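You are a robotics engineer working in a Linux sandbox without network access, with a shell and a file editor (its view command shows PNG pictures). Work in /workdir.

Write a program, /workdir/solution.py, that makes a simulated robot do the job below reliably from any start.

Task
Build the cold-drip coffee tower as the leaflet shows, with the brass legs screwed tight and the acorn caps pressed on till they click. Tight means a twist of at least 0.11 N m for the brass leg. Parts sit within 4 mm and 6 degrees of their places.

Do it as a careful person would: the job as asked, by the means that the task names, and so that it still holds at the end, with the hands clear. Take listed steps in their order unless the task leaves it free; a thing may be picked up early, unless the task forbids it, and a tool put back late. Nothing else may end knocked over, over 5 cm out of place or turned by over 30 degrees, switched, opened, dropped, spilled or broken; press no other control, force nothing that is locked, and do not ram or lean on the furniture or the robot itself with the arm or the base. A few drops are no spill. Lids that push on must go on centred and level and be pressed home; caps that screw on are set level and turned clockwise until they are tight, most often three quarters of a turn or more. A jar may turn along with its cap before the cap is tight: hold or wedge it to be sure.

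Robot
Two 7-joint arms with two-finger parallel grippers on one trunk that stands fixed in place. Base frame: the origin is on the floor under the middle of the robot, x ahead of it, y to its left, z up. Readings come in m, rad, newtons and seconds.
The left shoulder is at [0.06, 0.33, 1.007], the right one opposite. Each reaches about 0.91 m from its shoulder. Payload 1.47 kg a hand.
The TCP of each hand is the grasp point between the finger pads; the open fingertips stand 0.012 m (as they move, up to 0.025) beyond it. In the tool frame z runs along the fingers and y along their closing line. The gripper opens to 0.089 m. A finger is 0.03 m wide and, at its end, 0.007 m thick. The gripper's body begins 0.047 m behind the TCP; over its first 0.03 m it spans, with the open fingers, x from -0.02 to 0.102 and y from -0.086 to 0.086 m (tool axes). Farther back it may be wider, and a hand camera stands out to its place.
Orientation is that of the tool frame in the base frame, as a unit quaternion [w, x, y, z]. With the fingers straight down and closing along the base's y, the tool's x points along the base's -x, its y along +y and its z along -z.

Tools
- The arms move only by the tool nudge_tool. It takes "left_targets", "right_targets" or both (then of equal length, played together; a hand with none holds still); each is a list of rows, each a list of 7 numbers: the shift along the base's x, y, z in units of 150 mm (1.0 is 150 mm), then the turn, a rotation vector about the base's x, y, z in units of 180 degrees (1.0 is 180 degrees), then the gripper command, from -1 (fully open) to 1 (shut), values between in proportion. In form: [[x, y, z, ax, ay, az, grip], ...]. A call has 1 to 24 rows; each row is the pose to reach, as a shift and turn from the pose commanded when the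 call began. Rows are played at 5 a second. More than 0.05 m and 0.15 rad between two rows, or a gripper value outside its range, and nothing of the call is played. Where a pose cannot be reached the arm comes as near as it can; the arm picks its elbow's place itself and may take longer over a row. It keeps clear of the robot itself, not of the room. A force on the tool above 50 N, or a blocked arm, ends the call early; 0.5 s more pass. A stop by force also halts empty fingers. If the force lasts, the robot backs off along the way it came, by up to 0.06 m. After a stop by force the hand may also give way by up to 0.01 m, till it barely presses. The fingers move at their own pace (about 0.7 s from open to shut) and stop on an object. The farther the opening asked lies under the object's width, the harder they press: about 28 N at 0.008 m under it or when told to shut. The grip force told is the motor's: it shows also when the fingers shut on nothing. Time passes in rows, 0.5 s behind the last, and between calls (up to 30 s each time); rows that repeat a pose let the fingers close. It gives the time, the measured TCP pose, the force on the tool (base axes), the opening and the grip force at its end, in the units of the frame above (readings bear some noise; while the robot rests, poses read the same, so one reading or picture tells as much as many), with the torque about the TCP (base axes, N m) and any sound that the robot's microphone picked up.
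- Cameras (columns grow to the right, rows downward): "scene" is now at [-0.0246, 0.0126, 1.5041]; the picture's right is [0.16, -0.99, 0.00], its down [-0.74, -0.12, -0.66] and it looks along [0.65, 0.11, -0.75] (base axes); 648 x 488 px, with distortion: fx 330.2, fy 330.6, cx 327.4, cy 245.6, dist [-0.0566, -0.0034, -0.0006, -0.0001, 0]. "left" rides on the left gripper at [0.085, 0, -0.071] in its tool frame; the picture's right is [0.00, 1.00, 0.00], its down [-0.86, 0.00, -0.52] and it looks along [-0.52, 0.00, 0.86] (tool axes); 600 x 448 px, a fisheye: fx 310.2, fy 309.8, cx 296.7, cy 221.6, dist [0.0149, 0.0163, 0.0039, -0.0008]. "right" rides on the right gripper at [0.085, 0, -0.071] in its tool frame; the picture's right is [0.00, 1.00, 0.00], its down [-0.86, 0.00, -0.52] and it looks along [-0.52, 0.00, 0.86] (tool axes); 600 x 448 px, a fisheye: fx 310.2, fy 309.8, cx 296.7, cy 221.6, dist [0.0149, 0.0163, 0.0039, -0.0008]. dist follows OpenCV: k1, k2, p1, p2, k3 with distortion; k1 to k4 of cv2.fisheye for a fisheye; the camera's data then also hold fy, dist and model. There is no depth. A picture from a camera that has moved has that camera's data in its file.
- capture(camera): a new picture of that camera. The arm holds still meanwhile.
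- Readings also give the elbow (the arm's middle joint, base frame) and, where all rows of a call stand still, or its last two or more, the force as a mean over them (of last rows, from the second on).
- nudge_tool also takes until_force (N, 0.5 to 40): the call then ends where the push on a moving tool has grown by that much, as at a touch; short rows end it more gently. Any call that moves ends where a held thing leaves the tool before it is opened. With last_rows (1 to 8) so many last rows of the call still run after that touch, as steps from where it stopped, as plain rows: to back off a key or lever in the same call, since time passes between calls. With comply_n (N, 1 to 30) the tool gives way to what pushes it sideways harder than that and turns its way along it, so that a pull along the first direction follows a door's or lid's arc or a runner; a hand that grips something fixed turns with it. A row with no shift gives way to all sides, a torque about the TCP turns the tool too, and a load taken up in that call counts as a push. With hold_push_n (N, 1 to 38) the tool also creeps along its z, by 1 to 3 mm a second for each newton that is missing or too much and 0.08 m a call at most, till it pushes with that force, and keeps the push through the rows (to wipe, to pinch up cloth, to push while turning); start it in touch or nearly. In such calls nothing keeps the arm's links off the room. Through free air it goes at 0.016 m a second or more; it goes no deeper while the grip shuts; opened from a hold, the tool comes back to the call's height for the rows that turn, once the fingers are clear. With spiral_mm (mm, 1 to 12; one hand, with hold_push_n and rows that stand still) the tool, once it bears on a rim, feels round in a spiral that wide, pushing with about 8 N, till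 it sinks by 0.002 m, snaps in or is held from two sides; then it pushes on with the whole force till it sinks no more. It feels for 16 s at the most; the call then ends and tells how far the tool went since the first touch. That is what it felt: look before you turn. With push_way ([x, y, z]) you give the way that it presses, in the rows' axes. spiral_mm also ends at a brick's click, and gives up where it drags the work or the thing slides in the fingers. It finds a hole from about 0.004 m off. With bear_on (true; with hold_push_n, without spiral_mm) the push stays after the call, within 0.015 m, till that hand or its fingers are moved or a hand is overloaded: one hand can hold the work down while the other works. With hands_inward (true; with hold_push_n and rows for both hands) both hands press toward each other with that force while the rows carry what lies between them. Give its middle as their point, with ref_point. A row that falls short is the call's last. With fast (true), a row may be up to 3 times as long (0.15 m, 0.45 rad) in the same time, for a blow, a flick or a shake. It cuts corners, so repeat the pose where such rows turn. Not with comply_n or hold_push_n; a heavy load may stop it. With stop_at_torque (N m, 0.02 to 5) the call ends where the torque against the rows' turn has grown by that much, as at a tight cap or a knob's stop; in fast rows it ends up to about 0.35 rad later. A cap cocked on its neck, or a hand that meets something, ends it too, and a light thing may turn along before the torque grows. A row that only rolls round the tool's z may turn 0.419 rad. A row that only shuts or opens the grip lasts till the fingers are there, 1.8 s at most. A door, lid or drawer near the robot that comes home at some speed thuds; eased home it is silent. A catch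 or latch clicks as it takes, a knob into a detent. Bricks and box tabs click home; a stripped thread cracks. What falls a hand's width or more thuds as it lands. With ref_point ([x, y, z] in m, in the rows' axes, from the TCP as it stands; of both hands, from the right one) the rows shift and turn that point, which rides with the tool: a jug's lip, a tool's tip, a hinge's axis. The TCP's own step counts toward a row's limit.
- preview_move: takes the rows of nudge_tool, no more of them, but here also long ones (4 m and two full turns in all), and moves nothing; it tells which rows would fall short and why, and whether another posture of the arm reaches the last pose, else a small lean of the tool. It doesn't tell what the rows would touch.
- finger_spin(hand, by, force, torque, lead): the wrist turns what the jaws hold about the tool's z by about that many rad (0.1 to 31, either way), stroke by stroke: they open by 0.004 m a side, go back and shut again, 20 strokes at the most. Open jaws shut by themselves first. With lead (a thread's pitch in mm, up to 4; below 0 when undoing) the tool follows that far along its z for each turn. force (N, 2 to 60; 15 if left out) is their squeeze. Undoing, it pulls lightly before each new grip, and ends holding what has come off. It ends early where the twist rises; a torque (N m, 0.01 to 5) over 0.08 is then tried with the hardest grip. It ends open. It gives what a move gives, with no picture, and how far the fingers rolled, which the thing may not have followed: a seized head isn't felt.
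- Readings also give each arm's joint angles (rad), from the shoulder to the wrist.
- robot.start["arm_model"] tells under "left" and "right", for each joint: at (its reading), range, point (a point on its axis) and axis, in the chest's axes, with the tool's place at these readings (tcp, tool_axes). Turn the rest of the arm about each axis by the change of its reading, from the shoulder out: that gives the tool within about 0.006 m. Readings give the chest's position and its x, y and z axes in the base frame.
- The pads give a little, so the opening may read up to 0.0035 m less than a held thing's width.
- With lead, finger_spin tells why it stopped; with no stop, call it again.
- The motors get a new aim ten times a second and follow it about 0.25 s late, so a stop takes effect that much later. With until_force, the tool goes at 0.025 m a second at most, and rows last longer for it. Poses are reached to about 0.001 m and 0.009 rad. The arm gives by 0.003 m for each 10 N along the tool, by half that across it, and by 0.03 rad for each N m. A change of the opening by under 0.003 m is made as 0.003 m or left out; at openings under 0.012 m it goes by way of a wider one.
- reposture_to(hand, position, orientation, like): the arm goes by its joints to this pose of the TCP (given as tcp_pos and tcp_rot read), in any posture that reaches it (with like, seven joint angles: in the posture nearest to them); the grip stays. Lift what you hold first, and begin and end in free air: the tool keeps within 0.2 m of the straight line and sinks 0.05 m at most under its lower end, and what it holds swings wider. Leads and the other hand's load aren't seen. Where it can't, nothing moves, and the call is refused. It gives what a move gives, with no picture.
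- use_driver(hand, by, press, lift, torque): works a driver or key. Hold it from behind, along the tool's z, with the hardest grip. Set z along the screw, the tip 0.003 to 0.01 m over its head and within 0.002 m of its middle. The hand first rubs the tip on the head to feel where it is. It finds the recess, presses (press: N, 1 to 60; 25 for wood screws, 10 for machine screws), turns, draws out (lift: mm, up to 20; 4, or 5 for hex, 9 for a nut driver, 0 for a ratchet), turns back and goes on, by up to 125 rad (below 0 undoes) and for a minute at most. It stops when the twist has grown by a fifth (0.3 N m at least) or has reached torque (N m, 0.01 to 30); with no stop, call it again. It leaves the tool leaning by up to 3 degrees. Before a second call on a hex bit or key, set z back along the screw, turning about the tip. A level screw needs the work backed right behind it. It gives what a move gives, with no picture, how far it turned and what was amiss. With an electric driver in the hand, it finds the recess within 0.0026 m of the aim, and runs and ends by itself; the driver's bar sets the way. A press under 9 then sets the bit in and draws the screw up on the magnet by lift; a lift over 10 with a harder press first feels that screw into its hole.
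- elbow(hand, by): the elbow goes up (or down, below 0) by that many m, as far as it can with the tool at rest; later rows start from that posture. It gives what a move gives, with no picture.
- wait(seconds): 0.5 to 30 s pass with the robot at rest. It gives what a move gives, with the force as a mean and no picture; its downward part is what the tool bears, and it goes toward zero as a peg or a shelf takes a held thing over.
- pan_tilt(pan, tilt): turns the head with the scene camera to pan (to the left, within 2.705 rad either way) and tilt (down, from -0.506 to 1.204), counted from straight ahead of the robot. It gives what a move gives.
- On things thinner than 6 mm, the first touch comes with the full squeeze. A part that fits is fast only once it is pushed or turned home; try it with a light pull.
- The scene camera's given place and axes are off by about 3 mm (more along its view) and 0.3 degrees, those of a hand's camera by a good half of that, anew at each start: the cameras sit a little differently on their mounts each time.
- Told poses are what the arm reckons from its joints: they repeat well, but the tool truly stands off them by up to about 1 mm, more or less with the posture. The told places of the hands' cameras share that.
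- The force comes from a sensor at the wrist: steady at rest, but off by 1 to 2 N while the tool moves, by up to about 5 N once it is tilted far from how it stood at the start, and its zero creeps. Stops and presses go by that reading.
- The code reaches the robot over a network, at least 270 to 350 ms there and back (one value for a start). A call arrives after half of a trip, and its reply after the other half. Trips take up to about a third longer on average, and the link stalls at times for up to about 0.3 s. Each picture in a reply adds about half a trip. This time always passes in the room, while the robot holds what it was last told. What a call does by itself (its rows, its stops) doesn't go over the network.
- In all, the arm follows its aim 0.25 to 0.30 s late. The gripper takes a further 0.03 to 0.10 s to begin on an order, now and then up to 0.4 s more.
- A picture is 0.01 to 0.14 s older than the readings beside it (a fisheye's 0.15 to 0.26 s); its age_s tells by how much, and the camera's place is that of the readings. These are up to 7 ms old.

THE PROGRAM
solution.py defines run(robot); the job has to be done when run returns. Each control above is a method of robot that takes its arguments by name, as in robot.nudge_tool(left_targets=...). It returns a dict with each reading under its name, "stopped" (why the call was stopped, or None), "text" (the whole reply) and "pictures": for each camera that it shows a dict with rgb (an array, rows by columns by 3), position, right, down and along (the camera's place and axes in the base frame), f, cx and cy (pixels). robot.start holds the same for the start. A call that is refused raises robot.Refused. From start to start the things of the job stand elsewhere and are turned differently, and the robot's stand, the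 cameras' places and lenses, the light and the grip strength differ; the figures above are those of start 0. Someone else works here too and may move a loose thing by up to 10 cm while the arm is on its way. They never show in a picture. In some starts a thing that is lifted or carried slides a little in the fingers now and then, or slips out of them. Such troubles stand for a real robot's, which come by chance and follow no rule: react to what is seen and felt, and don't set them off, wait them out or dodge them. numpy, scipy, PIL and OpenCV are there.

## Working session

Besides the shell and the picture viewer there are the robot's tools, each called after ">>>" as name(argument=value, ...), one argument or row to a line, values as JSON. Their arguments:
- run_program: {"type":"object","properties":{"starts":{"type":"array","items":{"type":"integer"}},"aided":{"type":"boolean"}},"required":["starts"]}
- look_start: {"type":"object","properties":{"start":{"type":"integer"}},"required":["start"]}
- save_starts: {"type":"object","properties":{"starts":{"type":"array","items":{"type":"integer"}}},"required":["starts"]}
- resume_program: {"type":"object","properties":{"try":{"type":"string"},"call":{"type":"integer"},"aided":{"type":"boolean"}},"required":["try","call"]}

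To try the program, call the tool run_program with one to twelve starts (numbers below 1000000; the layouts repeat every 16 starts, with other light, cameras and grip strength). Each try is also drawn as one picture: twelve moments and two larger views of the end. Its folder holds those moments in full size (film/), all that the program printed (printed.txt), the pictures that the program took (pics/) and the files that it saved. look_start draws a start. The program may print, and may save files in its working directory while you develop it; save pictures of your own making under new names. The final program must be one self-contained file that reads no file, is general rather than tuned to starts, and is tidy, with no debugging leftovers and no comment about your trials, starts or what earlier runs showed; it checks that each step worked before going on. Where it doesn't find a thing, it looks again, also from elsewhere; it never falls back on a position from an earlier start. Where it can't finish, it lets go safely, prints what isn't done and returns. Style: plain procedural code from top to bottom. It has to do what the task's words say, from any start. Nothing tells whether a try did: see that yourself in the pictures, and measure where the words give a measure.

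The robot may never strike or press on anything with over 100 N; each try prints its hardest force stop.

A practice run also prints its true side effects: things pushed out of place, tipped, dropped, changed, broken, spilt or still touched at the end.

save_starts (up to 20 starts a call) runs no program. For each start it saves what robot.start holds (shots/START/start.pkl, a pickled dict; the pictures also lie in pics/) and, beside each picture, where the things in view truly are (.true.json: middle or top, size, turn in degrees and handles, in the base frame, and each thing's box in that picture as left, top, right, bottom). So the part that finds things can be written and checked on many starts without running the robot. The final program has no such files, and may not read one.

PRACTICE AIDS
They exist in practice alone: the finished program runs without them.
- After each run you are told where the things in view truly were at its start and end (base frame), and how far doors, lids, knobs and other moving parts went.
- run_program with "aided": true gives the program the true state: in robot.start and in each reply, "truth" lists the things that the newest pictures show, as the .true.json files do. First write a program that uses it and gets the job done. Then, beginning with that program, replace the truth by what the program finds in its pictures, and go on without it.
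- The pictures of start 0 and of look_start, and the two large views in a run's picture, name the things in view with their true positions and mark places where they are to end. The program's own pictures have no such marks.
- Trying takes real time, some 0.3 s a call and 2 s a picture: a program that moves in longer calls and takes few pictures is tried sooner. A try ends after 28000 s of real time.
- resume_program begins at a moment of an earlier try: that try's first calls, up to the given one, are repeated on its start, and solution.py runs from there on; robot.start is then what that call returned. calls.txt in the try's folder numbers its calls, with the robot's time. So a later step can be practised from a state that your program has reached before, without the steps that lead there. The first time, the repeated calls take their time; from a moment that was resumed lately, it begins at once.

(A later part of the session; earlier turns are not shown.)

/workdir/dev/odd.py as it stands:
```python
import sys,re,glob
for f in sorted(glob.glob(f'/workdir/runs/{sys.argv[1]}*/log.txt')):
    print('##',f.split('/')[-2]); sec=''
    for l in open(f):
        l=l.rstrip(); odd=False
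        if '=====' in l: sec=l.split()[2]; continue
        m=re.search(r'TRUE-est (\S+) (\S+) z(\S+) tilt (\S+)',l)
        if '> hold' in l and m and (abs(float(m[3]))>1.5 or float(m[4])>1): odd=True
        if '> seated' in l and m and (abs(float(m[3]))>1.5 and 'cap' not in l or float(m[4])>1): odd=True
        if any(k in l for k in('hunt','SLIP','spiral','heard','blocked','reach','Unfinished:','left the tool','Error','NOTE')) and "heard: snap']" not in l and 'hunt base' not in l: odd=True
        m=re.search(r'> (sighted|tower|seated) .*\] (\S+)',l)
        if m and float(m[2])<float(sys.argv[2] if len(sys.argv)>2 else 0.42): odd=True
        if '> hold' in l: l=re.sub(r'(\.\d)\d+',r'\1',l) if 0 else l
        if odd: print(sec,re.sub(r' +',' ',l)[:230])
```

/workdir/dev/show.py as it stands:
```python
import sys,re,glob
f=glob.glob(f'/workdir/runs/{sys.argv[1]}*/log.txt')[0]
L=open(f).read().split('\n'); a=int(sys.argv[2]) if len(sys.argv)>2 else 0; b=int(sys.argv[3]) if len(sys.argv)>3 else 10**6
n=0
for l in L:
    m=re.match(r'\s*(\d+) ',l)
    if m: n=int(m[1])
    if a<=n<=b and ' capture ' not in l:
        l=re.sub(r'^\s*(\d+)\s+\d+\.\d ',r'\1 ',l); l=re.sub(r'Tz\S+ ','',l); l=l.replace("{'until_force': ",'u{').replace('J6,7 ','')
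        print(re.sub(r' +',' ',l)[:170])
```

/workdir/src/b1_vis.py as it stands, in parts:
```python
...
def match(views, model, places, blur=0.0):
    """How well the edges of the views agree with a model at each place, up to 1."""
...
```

```bash
cd /workdir; for s in 0 1 3; do python3 dev/odd.py 039_start$s/ 0.3 2>/dev/null; python3 - <<EOF
import re
print('## $s')
sec=''
for l in open('/workdir/runs/039_start$s/log.txt'):
    if '=====' in l: sec=l.split()[2]; continue
    if any(k in l for k in ('hunt','closer','NOTE','SLIP','Unfinished','Error')) and 'twist' not in l and 'hunt base' not in l:
        print(sec, re.sub(r' +',' ',l.strip())[:260])
EOF
done
```

```text
## 0
lay_wide_shelf > NOTE dropped wide-hole shelf 0.27 [0.5399 0.3624 0.8761]
lay_wide_shelf > SLIPPED
lay_wide_shelf > hunt wide-hole shelf 0.548 [0.5211 0.4078 0.779 0.4946]
lay_wide_shelf > hunt askew (0.8447163242127813, array([ 0.5208, 0.4066, 0.7872, 0.4899, -0.0945, -0.0196]), 'TRUE-est 0.4 0.9 -0.1 tilt 6 est 6')
lay_wide_shelf > closer [(0.86, array([ 0., -0., 0.]), 6)] TRUE-est 0.3 1.0 -0.5 tilt 6 est 6
lay_wide_shelf > NOTE askew [([0.5, 0.447, 0.808, 0.488, -0.024], True, np.float64(0.0)), ([0.5, 0.446, 0.807, 0.488, 0.0], True, np.float64(0.001)), ([0.494, 0.444, 0.81, 0.488, 0.25], True, np.float64(0.009)), ([0.543, 0.367, 0.816, 0.488, -0.024], True, np.float64(0.01))]
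lay_wide_shelf > NOTE aside [ 0.5715 0.461 0.799 -1.7508 0.0021] [0.527 0.4696 0.779 1.3951] 0 3
lay_wide_shelf > NOTE down [0.1773 0.3956 5.4387]
lay_wide_shelf > hunt wide-hole shelf 0.8655 [0.5276 0.4705 0.779 1.3839]
set_filter > NOTE dropped stem filter 0.43 [ 0.5492 -0.0731 1.0129]
set_filter > SLIPPED
set_filter > hunt stem filter 0.3829 [ 0.5026 -0.1352 0.761 0. ]
set_filter > hunt askew (0.6977473537539884, array([ 0.5156, -0.0803, 0.77 , 0. , -1.4523, -0.8722]), 'TRUE-est 0.3 -0.6 2.1 tilt 98 est 97')
set_filter > closer [(0.68, array([ 1., -0., 1.]), 98)] TRUE-est -0.6 -0.5 0.8 tilt 98 est 98
set_filter > NOTE askew []
set_filter > Unfinished: the fallen stem filter cannot be gripped
## 1
leg3 > NOTE dropped brass leg 0.44 [0.6625 0.1638 0.9264]
leg3 > SLIPPED
leg3 > hunt brass leg 0.7714 [0.6637 0.1715 0.755 0. ]
leg2 > NOTE slid 40.56
leg2 > NOTE set back
leg2 > SLIPPED
leg2 > hunt brass leg 0.7259 [0.7525 0.268 0.761 0. ]
leg2 > hunt askew (0.7324352130689109, array([0.7526, 0.2691, 0.7593, 0. , 0.0109, 0.0005]), 'TRUE-est -0.6 -0.3 1.8 tilt 0 est 1')
lay_wide_shelf > NOTE dropped wide-hole shelf 0.48 [0.648 0.1886 0.9808]
lay_wide_shelf > SLIPPED
lay_wide_shelf > hunt wide-hole shelf 0.3707 [0.6042 0.2069 0.755 1.5099]
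lay_wide_shelf > hunt askew (0.851460667477961, array([ 0.6083, 0.2058, 0.7818, 1.4675, 0.3633, -0.0364]), 'TRUE-est -1.1 -0.7 -0.4 tilt 21 est 21')
lay_wide_shelf > closer [(0.87, array([-0., -0., -0.]), 21)] TRUE-est -1.0 -0.4 0.1 tilt 21 est 21
lay_wide_shelf > NOTE askew [([0.653, 0.192, 0.811, 1.466, 0.361], True, np.float64(0.004)), ([0.653, 0.195, 0.81, 1.466, 0.25], True, np.float64(0.007)), ([0.562, 0.204, 0.81, 1.466, 0.25], True, np.float64(0.012)), ([0.562, 0.202, 0.811, 1.466, 0.361], True, np.float64(0.0
lay_wide_shelf > NOTE aside [ 0.5686 0.3778 0.8098 -1.4364 -0.0015] [0.6134 0.3869 0.779 1.7041] 0 3
lay_wide_shelf > NOTE down [0.4947 0.2648 0.4079]
lay_wide_shelf > hunt wide-hole shelf 0.8683 [0.6144 0.3868 0.779 1.7027]
ost2 > NOTE dropped black post 0.46 [ 0.6336 -0.076 1.0361]
ost2 > SLIPPED
ost2 > hunt black post 0.4963 [ 0.6348 -0.0831 0.755 0. ]
ost2 > hunt askew (0.5957935286026177, array([ 0.7198, -0.1206, 0.9219, 0. , -0.2485, -0.3383]), 'TRUE-est -66.8 23.7 -161.8 tilt 0 est 24')
ost2 > closer [(0.35, array([31., -4., 15.]), 21)] TRUE-est -97.6 27.7 -176.6 tilt 0 est 21
ost2 > hunt black post 0.5699 [ 0.6346 -0.0831 0.755 0. ]
ost2 > hunt askew (0.5994856331524838, array([0.4092, 0.0126, 0.928 , 0. , 1.0117, 0.6166]), 'TRUE-est 121.8 139.2 9.2 tilt 0 est 68')
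ost2 > hunt black post 0.4695 [ 0.6348 -0.0828 0.755 0. ]
ost2 > hunt askew (0.7841091221514706, array([ 0.5544, -0.2223, 0.7519, 0. , -0.3188, 0.0511]), 'TRUE-est 2.7 24.1 12.1 tilt 0 est 18')
ost2 > closer [(0.74, array([ 3., 24., 11.]), 1)] TRUE-est -0.7 -0.2 0.9 tilt 0 est 1
ost2 > hunt black post 0.5434 [ 0.6349 -0.083 0.755 0. ]
ost2 > hunt askew (0.6257499203813622, array([0.5586, 0.1096, 0.8656, 0. , 0.039 , 0.0176]), 'TRUE-est -0.6 -1.3 35.5 tilt 0 est 2')
ost2 > closer [(0.58, array([ 3., -5., 36.]), 5)] TRUE-est -3.2 4.0 -0.5 tilt 0 est 5
ost2 > hunt black post 0.6883 [ 0.6349 -0.0829 0.755 0. ]
ost2 > hunt askew (0.6868813917691963, array([ 0.6357, -0.0815, 0.7538, 0. , 0.0189, -0.0089]), 'TRUE-est -1.2 -0.4 1.2 tilt 0 est 1')
ost2 > hunt black post 0.5046 [ 0.6344 -0.0827 0.755 0. ]
ost2 > hunt askew (0.7445265926814487, array([ 0.5548, -0.2176, 0.7501, 0. , -0.2744, 0.0425]), 'TRUE-est 2.8 21.9 13.1 tilt 0 est 16')
ost2 > closer [(0.71, array([ 4., 21., 12.]), 0)] TRUE-est -1.1 0.8 0.8 tilt 0 est 0
ost2 > hunt black post 0.5694 [ 0.6344 -0.0829 0.755 0. ]
ost2 > hunt askew (0.6126003667121878, array([0.5568, 0.1124, 0.8694, 0. , 0.0861, 0.041 ]), 'TRUE-est -0.2 -1.4 31.9 tilt 0 est 5')
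ost2 > hunt black post 0.5252 [ 0.6348 -0.0826 0.755 0. ]
ost2 > hunt askew (0.6214555148527033, array([ 0.55 , -0.2437, 0.752 , 0. , -0.8818, 0.1614]), 'TRUE-est 1.8 19.1 30.8 tilt 0 est 51')
ost2 > closer [(0.71, array([ 3., 20., 31.]), 3)] TRUE-est -0.9 -1.3 0.1 tilt 0 est 3
ost2 > hunt black post 0.5834 [ 0.6346 -0.0826 0.755 0. ]
ost2 > hunt askew (0.5870881138991841, array([ 0.635 , -0.0802, 0.7536, 0. , 0.0278, -0.0035]), 'TRUE-est -0.8 -1.1 1.4 tilt 0 est 2')
ost2 > hunt black post 0.5185 [ 0.6346 -0.0831 0.755 0. ]
ost2 > hunt askew (0.5887501683574694, array([ 0.6935, -0.1476, 0.9291, 0. , -0.5041, -0.0738]), 'TRUE-est -55.4 36.6 -166.8 tilt 0 est 29')
ost2 > closer [(0.35, array([ 22., 8., -47.]), 19)] TRUE-est -77.3 28.8 -119.7 tilt 0 est 19
ost2 > hunt black post 0.586 [ 0.6345 -0.0833 0.755 0. ]
ost2 > hunt askew (0.5820185127497594, array([ 0.6348, -0.0819, 0.7539, 0. , 0.0171, -0.0022]), 'TRUE-est -0.6 -0.1 1.1 tilt 0 est 1')
ost2 > hunt black post 0.4977 [ 0.6345 -0.0829 0.755 0. ]
ost2 > hunt askew (0.7111511307383935, array([ 0.5546, -0.2177, 0.7575, 0. , -0.3262, 0.0532]), 'TRUE-est 2.3 19.2 6.6 tilt 0 est 19')
ost2 > closer [(0.72, array([ 3., 19., 5.]), 0)] TRUE-est -0.9 0.1 1.7 tilt 0 est 0
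ost2 > hunt black post 0.5599 [ 0.6346 -0.083 0.755 0. ]
ost2 > hunt askew (0.6193165100243263, array([0.5573, 0.1119, 0.8671, 0. , 0.0706, 0.0315]), 'TRUE-est -0.2 -1.8 34.0 tilt 0 est 4')
ost2 > hunt black post 0.507 [ 0.6346 -0.0828 0.755 0. ]
ost2 > hunt askew (0.740241217003082, array([ 0.5545, -0.2197, 0.7514, 0. , -0.2962, 0.0489]), 'TRUE-est 2.8 22.8 12.2 tilt 0 est 17')
ost2 > closer [(0.72, array([ 4., 23., 11.]), 0)] TRUE-est -0.8 0.2 1.3 tilt 0 est 0
ost2 > hunt black post 0.572 [ 0.6345 -0.0829 0.755 0. ]
ost2 > hunt askew (0.5809182656240787, array([ 0.6348, -0.0813, 0.7536, 0. , 0.0203, -0.0018]), 'TRUE-est -0.7 -0.6 1.4 tilt 0 est 1')
ost2 > hunt black post 0.4988 [ 0.6345 -0.0827 0.755 0. ]
ost2 > hunt askew (0.6332909470803775, array([ 0.7269, -0.1248, 0.93 , 0. , -0.2606, -0.4414]), 'TRUE-est -68.4 27.4 -167.5 tilt 0 est 29')
ost2 > closer [(0.36, array([25., 9., 48.]), 21)] TRUE-est -73.3 187.1 -69.7 tilt 0 est 21
ost2 > hunt black post 0.5689 [ 0.6345 -0.0829 0.755 0. ]
ost2 > hunt askew (0.6628183869629406, array([ 0.566 , 0.0931, 0.8873, 0. , -0.2338, -0.1087]), 'TRUE-est -0.8 -0.5 15.6 tilt 0 est 15')
ost2 > closer [(0.67, array([ 0., -0., 15.]), 2)] TRUE-est -0.8 -0.2 0.7 tilt 0 est 2
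ost2 > hunt black post 0.6866 [ 0.6346 -0.0829 0.755 0. ]
ost2 > hunt askew (0.6844509593914041, array([ 0.6349, -0.0821, 0.7534, 0. , 0.011 , -0.0026]), 'TRUE-est -0.7 -0.2 1.6 tilt 0 est 1')
ost2 > Unfinished: the black post could not be fitted
## 3
set_carafe > NOTE dropped carafe 0.49 [ 0.5296 -0.089 0.9977]
set_carafe > SLIPPED
set_carafe > hunt carafe 0.2066 [ 0.5316 -0.0426 0.755 0. ]
set_carafe > hunt askew (0.43565919034610256, array([ 0.5517, -0.0065, 0.8159, 0. , 1.7379, -1.0951]), 'TRUE-est 0.1 0.5 0.7 tilt 121 est 118')
set_carafe > closer [(0.54, array([-1., 2., 4.]), 124)] TRUE-est 0.8 -1.2 -3.2 tilt 121 est 124
set_carafe > NOTE askew [([0.517, -0.061, 0.791, 1.055, 0.0], False, np.float64(0.256)), ([0.52, -0.056, 0.794, -2.087, 0.25], False, np.float64(0.263)), ([0.517, -0.061, 0.791, -2.087, 0.0], False, np.float64(0.293)), ([0.523, -0.052, 0.796, -2.087, 0.5], False, np.floa
set_carafe > hunt carafe 0.2649 [0.5389 0.0741 0.779 0. ]
set_carafe > hunt askew (0.5877127707249876, array([ 0.5492, -0.0065, 0.8227, 0. , 1.8475, -1.0542]), 'TRUE-est 0.7 0.0 -3.6 tilt 121 est 122')
set_carafe > closer [(0.52, array([0., 1., 1.]), 124)] TRUE-est 0.3 -1.2 -4.3 tilt 121 est 124
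set_carafe > NOTE askew [([0.519, -0.061, 0.792, 1.075, 0.0], False, np.float64(0.251)), ([0.521, -0.056, 0.795, -2.066, 0.25], False, np.float64(0.293)), ([0.524, -0.052, 0.797, -2.066, 0.5], False, np.float64(0.294)), ([0.519, -0.061, 0.792, -2.066, 0.0], False, np.flo
set_carafe > hunt carafe 0.2672 [0.5411 0.0722 0.779 0. ]
set_carafe > hunt askew (0.5763767085571726, array([ 0.5494, -0.0063, 0.8212, 0. , 1.8363, -1.052 ]), 'TRUE-est 0.6 -0.0 -2.5 tilt 121 est 121')
set_carafe > closer [(0.54, array([0., 1., 1.]), 124)] TRUE-est 0.2 -1.4 -3.8 tilt 121 est 124
set_carafe > NOTE askew [([0.518, -0.061, 0.792, 1.058, 0.0], False, np.float64(0.251)), ([0.521, -0.056, 0.795, -2.083, 0.25], False, np.float64(0.272)), ([0.518, -0.061, 0.792, -2.083, 0.0], False, np.float64(0.294)), ([0.523, -0.051, 0.797, -2.083, 0.5], False, np.flo
set_carafe > hunt carafe 0.2687 [0.5412 0.0721 0.779 0. ]
set_carafe > hunt askew (0.5712454876864831, array([ 0.5493, -0.0065, 0.8217, 0. , 1.8422, -1.0505]), 'TRUE-est 0.6 0.1 -2.8 tilt 121 est 122')
set_carafe > closer [(0.53, array([1., 1., 1.]), 124)] TRUE-est -0.1 -1.3 -3.6 tilt 121 est 124
set_carafe > NOTE askew [([0.519, -0.061, 0.792, 1.063, 0.0], False, np.float64(0.252)), ([0.521, -0.056, 0.795, -2.079, 0.25], False, np.float64(0.287)), ([0.519, -0.061, 0.792, -2.079, 0.0], False, np.float64(0.303)), ([0.524, -0.052, 0.796, -2.079, 0.5], False, np.flo
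set_carafe > hunt carafe 0.2746 [0.5407 0.0724 0.779 0. ]
set_carafe > hunt askew (0.5838792588742036, array([ 0.5487, -0.0066, 0.8208, 0. , 1.8264, -1.0705]), 'TRUE-est 1.6 0.1 -2.0 tilt 121 est 121')
set_carafe > closer [(0.53, array([ 0., -0., -4.]), 120)] TRUE-est 1.5 0.2 1.7 tilt 121 est 120
set_carafe > NOTE askew [([0.516, -0.063, 0.788, 1.04, 0.0], False, np.float64(0.277)), ([0.519, -0.058, 0.791, -2.102, 0.25], False, np.float64(0.291)), ([0.516, -0.063, 0.788, -2.102, 0.0], False, np.float64(0.312)), ([0.508, -0.075, 0.793, 1.04, 0.7], False, np.float6
set_carafe > hunt carafe 0.2687 [0.541 0.0713 0.779 0. ]
set_carafe > hunt askew (0.5601959812593088, array([ 0.5495, -0.0069, 0.8214, 0. , 1.8203, -1.0851]), 'TRUE-est 0.9 0.3 -2.6 tilt 121 est 121')
set_carafe > closer [(0.54, array([0., 2., 2.]), 124)] TRUE-est 0.5 -1.6 -4.2 tilt 121 est 124
set_carafe > NOTE askew [([0.518, -0.06, 0.792, 1.052, 0.0], False, np.float64(0.251)), ([0.52, -0.055, 0.795, -2.09, 0.25], False, np.float64(0.261)), ([0.518, -0.06, 0.792, -2.09, 0.0], False, np.float64(0.293)), ([0.523, -0.051, 0.797, -2.09, 0.5], False, np.float64(0
set_carafe > hunt carafe 0.2681 [0.5413 0.0721 0.779 0. ]
set_carafe > hunt askew (0.5629241483866266, array([ 0.5494, -0.0066, 0.8221, 0. , 1.8206, -1.0908]), 'TRUE-est 1.1 -0.2 -3.2 tilt 121 est 122')
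set_carafe > closer [(0.54, array([ 0., 1., -1.]), 123)] TRUE-est 0.9 -1.1 -1.8 tilt 121 est 123
set_carafe > NOTE askew [([0.517, -0.061, 0.79, 1.028, 0.0], False, np.float64(0.272)), ([0.519, -0.056, 0.793, -2.114, 0.25], False, np.float64(0.276)), ([0.514, -0.065, 0.793, 1.028, 0.25], False, np.float64(0.321)), ([0.522, -0.051, 0.795, -2.114, 0.5], False, np.floa
set_carafe > hunt carafe 0.2741 [0.541 0.0719 0.779 0. ]
set_carafe > hunt askew (0.5871192412323992, array([ 0.5499, -0.0067, 0.8213, 0. , 1.8092, -1.0947]), 'TRUE-est 0.8 0.0 -2.6 tilt 121 est 121')
set_carafe > closer [(0.52, array([0., 1., 1.]), 124)] TRUE-est 0.3 -1.4 -3.8 tilt 121 est 124
set_carafe > NOTE askew [([0.518, -0.06, 0.792, 1.045, 0.0], False, np.float64(0.257)), ([0.52, -0.056, 0.795, -2.096, 0.25], False, np.float64(0.267)), ([0.518, -0.06, 0.792, -2.096, 0.0], False, np.float64(0.303)), ([0.523, -0.051, 0.796, -2.096, 0.5], False, np.float6
set_carafe > Unfinished: the carafe could not be fitted
```

View /workdir/runs/039_start6/film.png

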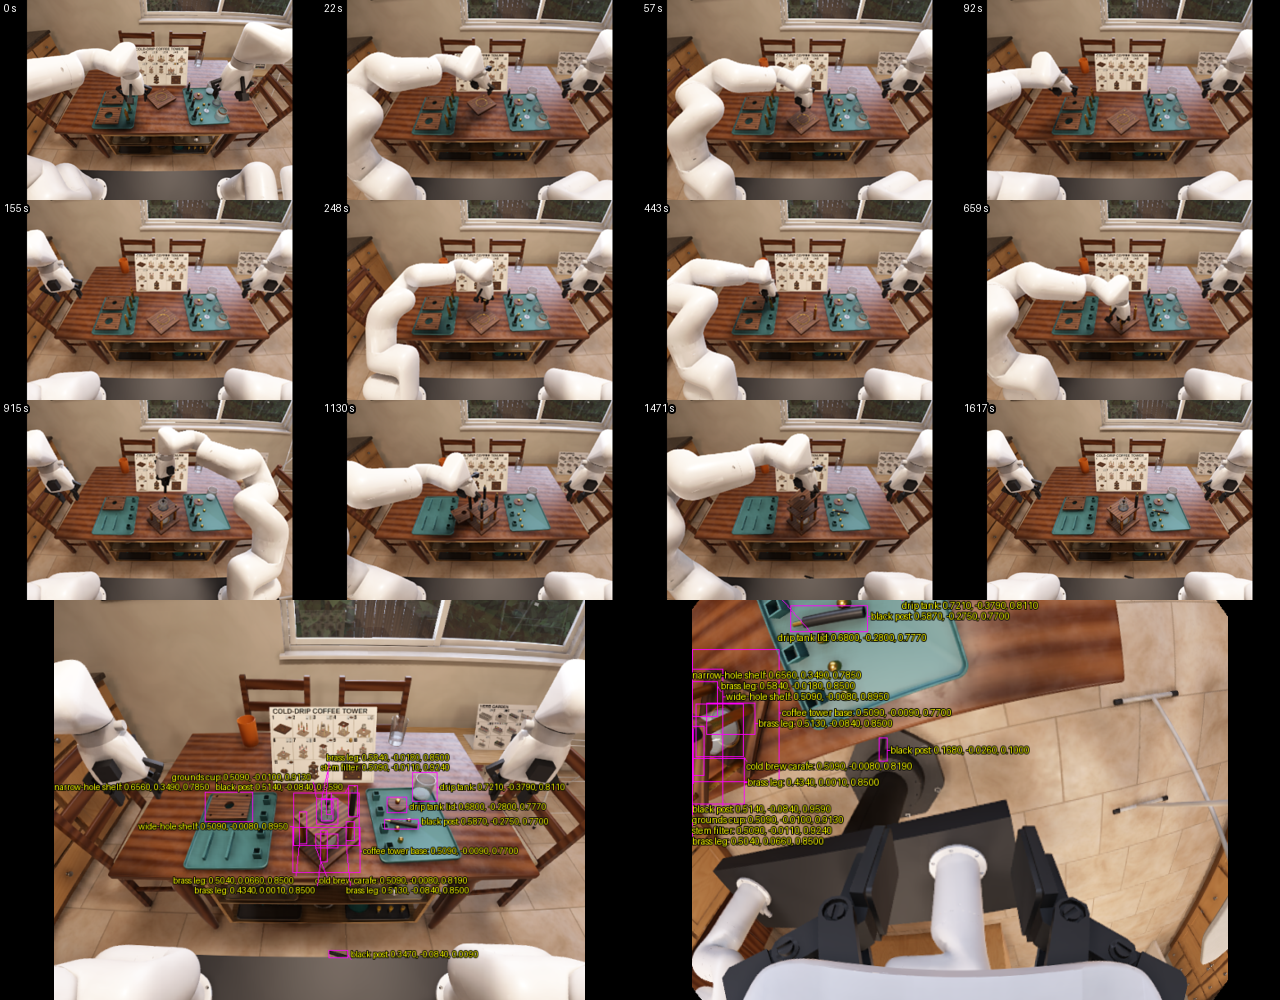

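```bash
cd /workdir && cat > dev/rec.py <<'EOF'
import re,sys,glob
for f in sorted(sum((glob.glob(f'/workdir/runs/{a}/log.txt') for a in sys.argv[1:]),[])):
    print('##',f.split('/')[-2]); sec=''; n=0; k=0
    for l in open(f):
        m=re.match(r'\s*(\d+) ',l)
        if m: n=int(m[1])
        if '=====' in l: sec=l.split()[2]; k=0; continue
        if any(k_ in l for k_ in ('hunt','closer','NOTE','SLIP','Unfinished','Error','left the tool')) and 'twist' not in l and 'hunt base' not in l:
            k+=1
            if k>22 and 'Unfinished' not in l: continue
            l=re.sub(r'np.float64|array|\s+>','',l); l=re.sub(r'(\.\d{3})\d+',r'\1',l)
            print(sec[-8:], n, re.sub(r' +',' ',l.strip())[:170])
EOF
python3 dev/rec.py 039_start6 039_start4 039_start12 039_start2 039_start5
```

```text
## 039_start12
t_carafe 174 NOTE dropped carafe 0.46 [ 0.508 -0.182 0.999 ]
t_carafe 174 SLIPPED
t_carafe 179 hunt carafe 0.222 [ 0.508 -0.265 0.761 0. ]
t_carafe 179 hunt askew (0.529, ([ 0.479, -0.275, 0.799, 0. , 0.177, 1.574]), 'TRUE-est 0.8 0.2 -1.7 tilt 90 est 91')
t_carafe 183 closer [(0.36, ([ 1., -0., -2.]), 88)] TRUE-est -0.4 0.2 0.7 tilt 90 est 88
t_carafe 185 hunt carafe 0 []
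t_carafe 185 hunt askew (0.489, ([ 0.479, -0.276, 0.798, 0. , 0.160, 1.568 ]), 'TRUE-est 0.4 0.4 -1.2 tilt 90 est 90')
t_carafe 189 closer [(0.34, ([-7., 1., -7.]), 102)] TRUE-est 7.7 -0.6 6.0 tilt 90 est 102
t_carafe 191 hunt carafe 0.203 [ 0.349 -0.179 0.755 0. ]
t_carafe 191 hunt askew (0.383, ([ 0.672, -0.255, 0.783, 0. , -0.269, -0.211]), 'TRUE-est -144.3 -35.4 -24.0 tilt 90 est 20')
t_carafe 191 Unfinished: the carafe cannot be found
## 039_start2
leg4 71 NOTE dropped brass leg 0.3 [0.569 0.212 0.926]
leg4 71 SLIPPED
leg4 76 hunt brass leg 0.342 [0.607 0.291 0.755 0. ]
leg4 76 hunt askew (0.649, ([ 0.500, 0.188, 0.757, 0. , -1.178, -0.847]), 'TRUE-est -0.5 0.6 -1.6 tilt 90 est 83')
leg4 80 closer [(0.76, ([-2., 1., -0.]), 90)] TRUE-est 1.1 -0.1 -1.4 tilt 90 est 90
leg4 80 NOTE askew [([0.442, 0.267, 0.787, 2.206, -0.3], True, (0.057)), ([0.484, 0.211, 0.783, -0.936, 0.0], False, (0.096)), ([0.484, 0.211, 0.783, 2.206, 0.0], False, (0.1)), 
leg4 90 NOTE aside [0.571 0.559 0.867 0.299 1.27 ] [0.531 0.300 0.761 0. ] 0.001 291
leg4 94 NOTE down [ 0.344 -0.192 -15.270]
leg4 103 hunt brass leg 0.672 [0.599 0.566 0.755 0. ]
leg4 103 hunt askew (0.682, ([ 0.599, 0.567, 0.753, 0. , 0.009 , -0.001]), 'TRUE-est 0.4 -0.0 1.4 tilt 0 est 1')
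t_carafe 231 NOTE dropped carafe 0.42 [ 0.540 -0.067 0.997]
t_carafe 231 SLIPPED
t_carafe 236 hunt carafe 0.177 [ 0.420 -0.039 0.755 0. ]
t_carafe 236 hunt askew (0.322, ([ 0.404, -0.122, 0.819, 0. , 0.019, 1.932]), 'TRUE-est 103.4 -221.0 -14.5 tilt 90 est 111')
t_carafe 238 hunt carafe 0.202 [ 0.544 -0.267 0.755 0. ]
t_carafe 238 hunt askew (0.398, ([ 0.733 , -0.126, 0.76 , 0. , -0.392, -0.580]), 'TRUE-est -166.6 -231.9 0.5 tilt 90 est 40')
t_carafe 240 hunt carafe 0.258 [ 0.545 -0.314 0.755 0. ]
t_carafe 240 hunt askew (0.735, ([ 0.545, -0.302, 0.793, 0. , 1.581 , -0.033]), 'TRUE-est 0.2 -1.7 -1.8 tilt 90 est 91')
t_carafe 244 closer [(0.54, ([-0., -1., -0.]), 89)] TRUE-est 0.5 -0.5 -1.3 tilt 90 est 89
t_carafe 244 NOTE askew [([0.544, -0.386, 0.807, -1.592, -0.3], True, (0.04)), ([0.544, -0.379, 0.803, -1.592, 0.0], True, (0.049)), ([0.544, -0.379, 0.803, 1.549, 0.0], False, (0.093
t_carafe 253 NOTE aside [ 0.550 -0.122 0.877 0.85 1.224] [ 0.527 -0.217 0.761 0. ] 0.014 174
t_carafe 258 NOTE down [ 0.575 -0.395 -5.509]
t_carafe 267 hunt carafe 0.501 [ 0.542 -0.132 0.761 0. ]
t_carafe 267 hunt askew (0.631, ([ 0.559 , -0.112, 0.773, 0. , 0.290, -0.210]), 'TRUE-est 0.3 -0.1 -0.3 tilt 21 est 21')
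t_carafe 271 closer [(0.62, ([-0., -0., -0.]), 21)] TRUE-est 0.5 0.0 -0.1 tilt 21 est 21
t_carafe 271 NOTE askew [([0.538, -0.141, 0.859, 0.943, 0.366], True, (0.012)), ([0.537, -0.143, 0.859, 0.943, 0.5], True, (0.014)), ([0.539, -0.14, 0.858, -2.198, -0.3], True, (0.019
t_carafe 280 NOTE aside [ 0.565 -0.198 0.852 0.755 0.004] [ 0.527 -0.217 0.761 0. ] 0.026 174
t_carafe 284 NOTE down [1.133 0.487 0.322]
t_carafe 289 hunt carafe 0.586 [ 0.567 -0.197 0.761 0. ]
t_carafe 289 hunt askew (0.600, ([ 0.565, -0.198, 0.761, 0. , -0.022, 0.031]), 'TRUE-est 1.4 0.8 -0.4 tilt 0 est 2')
ost1 467 NOTE pushed [0.5 0.3 1. ]
cap2 557 NOTE dropped acorn cap 0.55 [0.509 0.079 1.082]
cap2 557 SLIPPED
cap2 562 hunt acorn cap 0.835 [0.511 0.071 1.008 0. ]
## 039_start4
leg4 69 69 178.7 l 639.7 82.8 926.1 F[-0.1, -0.3, -0.6] Tz-0.01 gap0.0 J6,7 [1.2, 0.0] row 10 (left hand): the held thing left the tool
leg4 69 SLIPPED
leg4 74 hunt brass leg 0.334 [0.607 0.140 0.755 0. ]
leg4 74 hunt askew (0.642, ([ 0.616, 0.174, 0.785, 0. , 1.536, -0.146]), 'TRUE-est -0.0 -0.4 3.2 tilt 83 est 88')
leg4 78 closer [(0.66, ([0., 0., 5.]), 83)] TRUE-est -0.4 -0.7 -1.6 tilt 83 est 83
leg4 78 NOTE askew [([0.608, 0.078, 0.816, -1.664, -0.3], True, (0.046)), ([0.609, 0.085, 0.813, -1.664, 0.0], False, (0.102)), ([0.609, 0.085, 0.813, 1.477, 0.0], False, (0.103)
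leg4 87 NOTE aside [ 0.728 0.562 0.867 -0.256 1.137 ] [0.567 0.316 0.761 0. ] 0.011 282
leg4 91 NOTE down [ 0.272 -0.437 -8.624]
leg4 97 hunt brass leg 0.695 [0.746 0.557 0.755 0. ]
leg4 97 hunt askew (0.700, ([0.745, 0.558, 0.753, 0. , 0.005, 0.004]), 'TRUE-est 0.2 -0.9 1.3 tilt 0 est 0')
de_shelf 258 NOTE dropped wide-hole shelf 0.2 [0.644 0.351 0.869]
de_shelf 258 SLIPPED
de_shelf 263 hunt wide-hole shelf 0.599 [0.602 0.376 0.779 1.256]
de_shelf 263 hunt askew (0.810, ([ 0.602, 0.375, 0.784, 1.260, -0.132, 0.01 ]), 'TRUE-est -0.7 -1.0 0.3 tilt 8 est 8')
de_shelf 267 closer [(0.87, ([ 0., -1., -0.]), 7)] TRUE-est -0.9 -0.5 0.6 tilt 8 est 7
de_shelf 267 NOTE askew [([0.56, 0.391, 0.81, 1.258, -0.126], True, (0.002)), ([0.647, 0.364, 0.813, 1.258, -0.126], True, (0.002)), ([0.647, 0.364, 0.813, -1.883, 0.126], True, (0.00
de_shelf 276 NOTE aside [ 0.656 0.448 0.804 -1.614 -0.002] [0.611 0.450 0.779 1.528 ] 0 3
de_shelf 280 NOTE down [ 0.313 -0.027 1.983 ]
de_shelf 285 hunt wide-hole shelf 0.836 [0.612 0.451 0.779 1.521]
ow_shelf 456 NOTE slid 4.308
set_tank 601 601 1619.1 r 767.2 -199.4 947.2 F[-0.3, 0.9, 0.6] Tz-0.04 gap0.0 J6,7 [0.9, -0.0] row 5 (right hand): the held thing left the tool
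set_tank 603 NOTE dropped drip tank 0.54 [ 0.739 -0.159 1.001]
set_tank 603 SLIPPED
set_tank 608 hunt drip tank 0.161 [ 0.808 -0.220 0.761 0. ]
set_tank 608 hunt askew (0.558, ([ 0.764, -0.242, 0.797 , 0. , 1.167, -1.054]), 'TRUE-est -0.4 0.5 0.1 tilt 90 est 90')
set_tank 612 closer [(0.41, ([1., 2., 1.]), 90)] TRUE-est -0.9 -1.0 -0.6 tilt 90 est 90
set_tank 614 hunt drip tank 0.156 [ 0.677 -0.043 0.755 0. ]
set_tank 614 hunt askew (0.530, ([ 0.765, -0.241, 0.798, 0. , 1.177, -1.055]), 'TRUE-est -0.7 -0.3 -0.6 tilt 90 est 91')
set_tank 618 closer [(0.4, ([ 0., 1., -0.]), 90)] TRUE-est -0.7 -1.0 -0.6 tilt 90 est 90
set_tank 620 hunt drip tank 0.171 [ 0.463 -0.197 0.755 0. ]
set_tank 620 hunt askew (0.548, ([ 0.765, -0.241, 0.799, 0. , 1.181, -1.060]), 'TRUE-est -0.6 -0.8 -1.3 tilt 90 est 91')
set_tank 624 closer [(0.41, ([ 0., -0., -0.]), 91)] TRUE-est -0.9 -0.3 -0.9 tilt 90 est 91
set_tank 624 Unfinished: the drip tank cannot be found
## 039_start5
ow_shelf 369 NOTE dropped narrow-hole shelf 0.28 [0.607 0.373 0.900]
ow_shelf 369 SLIPPED
ow_shelf 374 hunt narrow-hole shelf 0.598 [0.652 0.380 0.779 1.343]
ow_shelf 374 hunt askew (0.848, ([ 0.651, 0.379, 0.785, 1.333, -0.139, 0.001]), 'TRUE-est 0.1 0.4 -0.8 tilt 8 est 8')
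ow_shelf 378 closer [(0.9, ([ 0., -0., -0.]), 8)] TRUE-est -0.1 0.6 -0.5 tilt 8 est 8
ow_shelf 378 NOTE askew [([0.613, 0.392, 0.81, 1.331, -0.128], True, (0.002)), ([0.613, 0.392, 0.81, -1.811, 0.128], True, (0.004)), ([0.612, 0.389, 0.808, 1.331, 0.0], True, (0.006))
ow_shelf 387 NOTE aside [0.647 0.458 0.804 1.588 0.002] [0.689 0.459 0.779 1.588] 0 3
ow_shelf 390 NOTE down [-0.291 -0.063 2.798 ]
ow_shelf 395 hunt narrow-hole shelf 0.857 [0.688 0.459 0.779 1.592]
cap3 454 NOTE dropped acorn cap 0.07 [ 0.582 -0.135 0.840]
cap3 454 SLIPPED
cap3 459 hunt acorn cap 0.824 [ 0.582 -0.143 0.761 0. ]
set_lid 593 NOTE dropped lid 0.08 [ 0.670 -0.135 0.866]
set_lid 593 SLIPPED
set_lid 598 hunt lid 0.873 [ 0.674 -0.134 0.761 0. ]
## 039_start6
ost1 342 NOTE pushed [ 0.2 -0.5 18.1]
ost1 347 NOTE resighted [ -0.788 -0.885 0. -35.403]
ow_shelf 362 NOTE dropped narrow-hole shelf 0.6 [0.524 0.093 1.075]
ow_shelf 362 SLIPPED
ow_shelf 367 hunt narrow-hole shelf 0.213 [ 0.516 -0.002 0.901 2.392]
ow_shelf 367 hunt askew (0.763, ([ 0.565, 0.122, 0.776, 2.151, -0.045, 0.051]), 'TRUE-est 0.5 -0.6 -1.4 tilt 4 est 4')
ow_shelf 371 closer [(0.77, ([ 0., 0., -0.]), 4)] TRUE-est 0.4 -0.7 -1.1 tilt 4 est 4
ow_shelf 371 NOTE askew [([0.6, 0.145, 0.797, -0.989, 0.008], True, (0.01)), ([0.6, 0.145, 0.797, -0.989, 0.0], True, (0.01)), ([0.6, 0.145, 0.797, 2.153, -0.008], True, (0.014)), ([0
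ow_shelf 380 NOTE aside [ 0.614 0.350 0.800 1.578 -0.003] [0.655 0.350 0.779 1.576 ] 0 3
ow_shelf 382 382 1157.3 l 610.6 301.4 847.6 F[-0.2, 0.5, -0.3] Tz-0.02 gap0.0 J6,7 [0.9, 1.0] row 9 (left hand): the held thing left the tool
ow_shelf 382 SLIPPED
ow_shelf 387 hunt narrow-hole shelf 0.293 [0.602 0.218 0.779 0.114]
ow_shelf 387 hunt askew (0.808, ([ 0.603, 0.221, 0.791, 0.085, 0.005, -0.012]), 'TRUE-est -0.4 -0.5 -0.1 tilt 0 est 1')
ow_shelf 391 closer [(0.82, ([-0., -0., 0.]), 0)] TRUE-est -0.1 -0.3 -0.3 tilt 0 est 0
ow_shelf 391 NOTE askew [([0.6, 0.262, 0.816, 0.081, -0.001], True, (0.008)), ([0.6, 0.262, 0.816, 0.081, 0.0], True, (0.008)), ([0.606, 0.18, 0.816, 0.081, -0.001], True, (0.008)), (
ow_shelf 400 NOTE aside [ 0.613 0.350 0.804 1.574 -0.005 ] [0.655 0.350 0.779 1.576 ] 0 3
ow_shelf 403 NOTE down [-0.019 0.028 0.699]
ow_shelf 408 hunt narrow-hole shelf 0.873 [0.655 0.349 0.779 1.570]
ow_shelf 431 hunt narrow-hole shelf 0.186 [ 0.504 -0.003 0.996 2.378]
ow_shelf 431 hunt askew (0.395, ([ 0.506 , -0.009 , 0.960, 2.308, -0.119, 0.114]), 'TRUE-est 0.3 2.3 14.9 tilt 19 est 9')
ow_shelf 433 hunt narrow-hole shelf 0.179 [ 0.511 -0.012 0.901 2.320]
ow_shelf 433 hunt askew (0.662, ([ 0.508, -0.007, 0.975, 2.329, -0.321, -0.005]), 'TRUE-est -1.1 -0.4 -0.1 tilt 19 est 18')
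ow_shelf 437 closer [(0.69, ([-0., 0., -0.]), 18)] TRUE-est -0.9 -0.7 -0.0 tilt 19 est 18
ow_shelf 437 NOTE askew [([0.474, -0.03, 1.007, -0.786, 0.239], True, (0.0)), ([0.474, -0.03, 1.007, -0.786, 0.25], True, (0.0)), ([0.478, -0.034, 1.004, -0.786, 0.0], True, (0.007)),
ow_shelf 548 Unfinished: the narrow-hole shelf could not be fitted
```

```bash
cd /workdir && grep -n "dropped black post" runs/039_start1/log.txt | head -1; python3 dev/show.py 039_start1 0 10000 | awk '/dropped black post/{f=1} f{print; n++} n>48{exit}' | cut -c1-150; echo; python3 dev/show.py 039_start3 0 10000 | awk '/NOTE askew/{f=1} f{print; n++} n>12{exit}' | cut -c1-150
```

```text
581:     > NOTE dropped black post 0.46 [ 0.6336 -0.076   1.0361]

 > NOTE askew [([0.517, -0.061, 0.791, 1.055, 0.0], False, np.float64(0.256)), ([0.52, -0.056, 0.794, -2.087, 0.25], False, np.float64(0.263)), ([0.51
186 r 517.0 -61.2 909.5 F[0.1, -0.2, -0.3] gap73.6 [1.0, -0.3] 
 > sighted carafe [ 2.2 3.4 4.6 0. -32.6 15.6] 0.6566 TRUE-est -1.0 -3.9 -9.0 tilt 121 est 122
188 r 519.4 -58.6 909.6 F[0.5, -0.2, 0.2] gap73.6 [1.1, -0.3] 
189 r 518.9 -58.7 851.3 F[0.1, 0.0, 0.0] gap73.6 [0.9, -0.2] u{3} 
190 r 519.3 -58.5 798.3 F[0.4, 0.0, -0.2] gap73.6 [0.8, -0.1] u{3} 
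191 r 519.3 -58.4 798.5 F[0.4, -0.1, -0.1] gap73.6 [0.8, -0.1] 
 > sighted carafe [ 0. 0. -0.2 0. -1.4 2.1] 0.4382 TRUE-est -1.0 -3.9 -8.9 tilt 121 est 122
193 r 519.2 -58.4 798.5 F[0.4, 0.0, 0.1] gap73.6 [0.8, -0.1] 
194 r 519.3 -58.4 798.7 F[-0.7, -0.7, 2.8] gap69.5 [0.8, -0.1] 
195 r 519.1 -58.2 798.4 F[-0.1, -0.1, 0.0] gap74.0 [0.8, -0.1] 
196 r 519.0 -58.0 901.9 F[0.0, -0.3, -0.4] gap74.0 [1.0, -0.2] 
197 r 504.1 -32.2 999.7 F[0.3, -0.6, 0.0] gap74.0 [0.8, -0.0] Exception ignored on flushing sys.stdout:
BrokenPipeError: [Errno 32] Broken pipe
```

```bash
cd /workdir && python3 dev/show.py 039_start6 330 452 | grep -v "hunt\|closer" | cut -c1-150 | awk 'NR<22 || NR>72'
```

```text
330 r 478.9 -214.0 840.9 F[-0.1, -0.1, -1.4] gap40.3 [0.7, 0.0] u{3} 
331 r 478.9 -213.9 841.2 F[0.0, -0.4, -1.4] gap40.3 [0.7, 0.0] 
 > sighted black post [ 0.1 -0.1 0. 0. ] 0.7193 TRUE-est 0.3 0.2 z0.0 tilt 0
333 r 478.9 -213.9 841.1 F[0.0, -0.3, -1.4] gap40.3 [0.7, 0.0] 
334 r 478.9 -213.9 841.1 F[0.1, -0.3, -1.4] gap17.7 [0.7, 0.0] 
335 r 478.3 -213.7 880.1 F[0.2, 0.0, -2.0] gap17.7 [0.8, 0.0] 
 > hold black post [ 0.2 0. 0.8 0. -4.8] 0.5756 [ 0.3 0.1 0.9 0. -6.2] 0.5845 TRUE-est -0.3 -0.2 z0.2 tilt 0
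337 r 438.5 4.6 1036.0 F[0.3, -0.2, -1.9] gap17.7 [1.3, 0.2] 
 > hold black post [-0.1 0. 0.5 0. -2. ] 0.6297 [-0.3 0. 0.5 0. -4.4] 0.6352 TRUE-est -0.3 -0.3 z-0.4 tilt 0
339 r 438.5 4.7 1012.7 F[0.3, 0.0, -1.6] gap17.7 [1.2, 0.2] u{4} 
340 r 438.4 4.8 1012.8 F[0.3, -0.2, -1.5] gap17.7 [1.3, 0.2] 
341 r 438.8 4.6 999.2 F[0.1, -0.5, -1.0] gap17.7 [1.2, 0.2] u{4} row 5 (right hand): TOUCH 
 > over seat [ 0.2 -0.3 18.6]
342 r 438.8 4.4 998.7 F[-0.2, -0.8, -1.9] gap17.7 [1.2, 0.2] u{9} row 5 (right hand): TOUCH 
 > NOTE pushed [ 0.2 -0.5 18.1]
343 r 430.2 -2.3 981.5 F[9.2, 3.3, 6.4] gap17.7 [1.1, 0.2] {'hold_push_n': 8, 'spiral_mm': 4} ['the right tool went since the first touch: [-0.0084, -
344 r 431.6 -0.7 981.6 F[3.4, 2.2, -2.4] gap17.7 [1.1, 0.2] u{4} row 3 (right hand): TOUCH 
 > after spiral [-7. -5.6 1. ]
345 r 430.7 -1.6 981.3 F[0.2, -0.4, -1.2] gap40.3 [1.1, 0.2] 
346 r 430.2 -1.4 1062.4 F[0.3, -0.2, -1.5] gap40.3 [1.3, 0.2] 
 > seated black post [-3.8 -4.1 0. 0. ] 0.7697 TRUE-est -0.5 0.4 z0.0 tilt 0
 > sighted narrow-hole shelf [ 0. 0.1 0.2 3.5 -4.5 -1.1] 0.9078 TRUE-est -0.4 -0.4 -0.4 tilt 0 est 0
398 l 600.3 262.9 816.7 F[-0.1, 0.4, -0.4] gap61.1 [0.8, 0.2] 
399 l 600.3 262.9 816.8 F[0.0, 0.5, 0.4] gap47.1 [0.8, 0.2] 
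400 l 600.3 262.4 856.8 F[0.0, 0.5, -2.2] gap47.1 [0.9, 0.2] 
 > NOTE aside [ 0.6139 0.3507 0.8044 1.5744 -0.005 ] [0.6555 0.3504 0.779 1.576 ] 0 3
401 l 613.9 350.7 834.3 F[0.0, 0.3, -1.8] gap47.1 [0.9, 1.4] 
402 l 614.0 351.0 816.2 F[0.0, 0.3, -1.8] gap47.1 [0.8, 1.4] u{3} 
403 l 613.9 350.7 805.1 F[0.3, 0.4, 0.1] gap47.1 [0.8, 1.4] u{3} row 8 (left hand): TOUCH 
 > NOTE down [-0.0196 0.0283 0.6993]
404 l 613.8 350.7 805.1 F[0.2, 0.4, -0.1] gap60.5 [0.8, 1.4] 
405 l 625.8 350.2 1000.2 F[0.0, 0.5, -0.7] gap60.5 [0.8, -0.0] 
407 l 565.0 430.0 999.6 F[0.1, 0.5, -0.6] gap60.5 [0.8, 0.0] 
 > plan narrow-hole shelf 0.2569 take [ 0.6137 0.35 0.803 -1.5713 0. ] put [ 0.4794 -0.0359 1.02 -0.8228 0. ] turns -1.607 -0.1055
409 l 613.5 349.6 833.8 F[0.0, 0.6, -0.6] gap60.5 [0.8, -1.6] 
 > sighted narrow-hole shelf [-0.3 0.1 0. -1.2] 0.8573 TRUE-est 0.3 -1.0 z0.0 tilt 0 yaw 0.1
411 l 613.5 349.6 834.0 F[-0.1, 0.5, -0.5] gap60.5 [0.8, -1.6] 
412 l 613.3 350.1 803.1 F[0.2, 0.7, -0.5] gap60.5 [0.8, -1.6] u{3} 
413 l 613.1 350.2 802.9 F[0.2, 0.4, -0.5] gap60.5 [0.8, -1.6] 
 > sighted narrow-hole shelf [-0.1 0.1 0. -1.1] 0.8369 TRUE-est 0.3 -1.1 z0.0 tilt 0 yaw 0.2
415 l 613.1 350.2 802.9 F[-0.1, 0.6, -0.4] gap60.5 [0.8, -1.7] 
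416 l 613.1 350.2 802.9 F[-0.3, 0.5, 0.5] gap47.1 [0.8, -1.7] 
417 l 613.4 350.7 843.5 F[0.0, 0.5, -1.8] gap47.1 [0.9, -1.6] 
 > hold narrow-hole shelf [ 0.1 -0.3 0.1 -4.3 -1.3] 0.7777 [ 0.1 -0.3 0. -4.5 -2.4] 0.7755 TRUE-est 0.6 0.3 z-0.7 tilt 0 yaw 0.4
419 l 478.7 -36.2 1075.6 F[0.1, 0.6, -2.1] gap47.1 [1.5, -0.1] 
 > hold narrow-hole shelf [-0.1 -0.3 -0. -1.3 0.6] 0.6565 [ 0.1 -0.2 -0.1 -6.8 -4. ] 0.6534 TRUE-est 0.3 -1.3 z-0.7 tilt 0 yaw 0.0
421 l 479.4 -36.5 1052.8 F[0.1, 0.6, -1.6] gap47.1 [1.4, -0.1] u{4} 
422 l 479.0 -36.7 1052.9 F[-0.2, 0.5, -1.6] gap47.1 [1.4, -0.1] 
423 l 479.4 -35.9 1036.4 F[0.1, 0.4, -1.7] gap47.1 [1.4, -0.1] u{4} 
424 l 479.7 -37.0 1020.2 F[-0.4, 1.0, 0.5] gap47.1 [1.3, -0.1] u{4} row 12 (left hand): TOUCH ['heard: thud']
 > over seat [ 0.6 -0.6 0.3]
425 l 479.5 -36.1 1019.7 F[-0.2, 0.6, -0.4] gap60.5 [1.3, -0.1] 
426 l 479.2 -35.7 1051.2 F[-0.1, 0.6, -0.7] gap60.5 [1.4, -0.1] 
 > seated narrow-hole shelf [-0.5 7. 0. -5.5] 0.2285 TRUE-est -1.7 -5.0 z-52.0 tilt 19 yaw 2.3
 > tower wide-hole shelf [ -94.6 35.1 0. -837.5] 0.1115 TRUE-est 93.9 -35.4 z0.0 tilt 0 yaw 48.1
428 l 479.3 -8.7 1165.8 F[0.1, 0.5, -0.8] gap60.5 [1.3, 0.0] 
430 l 418.9 71.8 1165.4 F[-0.1, 0.4, -0.4] gap60.5 [1.3, -0.0] 
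432 l 419.1 -88.3 1165.6 F[0.0, 0.4, -0.3] gap60.5 [1.3, 0.0] 
434 l 448.4 53.8 1121.2 F[0.0, 0.6, -0.3] gap60.5 [1.1, -0.0] 
436 l 447.9 -66.1 1121.5 F[-0.1, 0.5, -0.2] gap60.5 [1.1, 0.0] 
 > NOTE askew [([0.474, -0.03, 1.007, -0.786, 0.239], True, np.float64(0.0)), ([0.474, -0.03, 1.007, -0.786, 0.25], True, np.float64(0.0)), ([0.478, -
438 l 473.6 -30.4 1064.5 F[0.2, 0.7, -0.4] gap60.5 [1.1, -0.1] 
 > sighted narrow-hole shelf [-0.2 -0.4 0.7 -3.9 -6.1 -2.2] 0.7218 TRUE-est -0.8 -0.3 -0.7 tilt 19 est 19
440 l 474.3 -30.4 1064.1 F[-0.1, 0.6, -0.6] gap60.5 [1.1, -0.1] 
441 l 473.5 -30.5 1007.7 F[0.3, 0.8, -0.5] gap60.5 [0.9, -0.1] u{3} 
442 l 473.5 -30.4 1007.6 F[0.2, 0.7, -0.6] gap60.5 [0.9, -0.1] 
 > sighted narrow-hole shelf [-0.1 0.3 -0.3 -1.4 3.1 -3.5] 0.7116 TRUE-est -0.7 -0.6 -0.4 tilt 19 est 19
444 l 473.5 -30.4 1007.6 F[0.2, 0.9, -0.6] gap60.5 [0.9, -0.1] 
445 l 473.8 -30.1 1008.0 F[-0.1, 1.1, -0.3] gap48.7 [0.9, -0.1] 
446 l 473.2 -30.6 1046.9 F[-0.1, 0.7, -2.3] gap48.7 [1.0, -0.1] 
 > NOTE aside [ 0.6957 0.3522 0.8122 1.5997 -0.0078] [0.6555 0.3504 0.779 1.576 ] 0 3
447 l 584.2 161.1 958.9 F[0.3, 0.6, -1.7] gap48.7 [1.0, 0.8] 
448 l 695.5 352.9 842.2 F[-0.1, 0.5, -2.1] gap48.7 [1.0, 1.4] 
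449 l 695.8 352.3 823.9 F[-0.1, 0.4, -2.0] gap48.7 [1.0, 1.4] u{3} 
450 l 696.1 352.2 823.2 F[0.0, 0.7, -1.9] gap48.7 [1.0, 1.4] u{3} row 3 (left hand): TOUCH 
 > NOTE down [ 0.4312 0.0216 11.04 ]
451 l 696.2 352.2 823.4 F[0.0, 0.4, -0.5] gap60.8 [1.0, 1.4] 
452 l 625.6 350.4 1000.1 F[0.5, 0.7, -0.7] gap60.8 [0.8, -0.0] 
```

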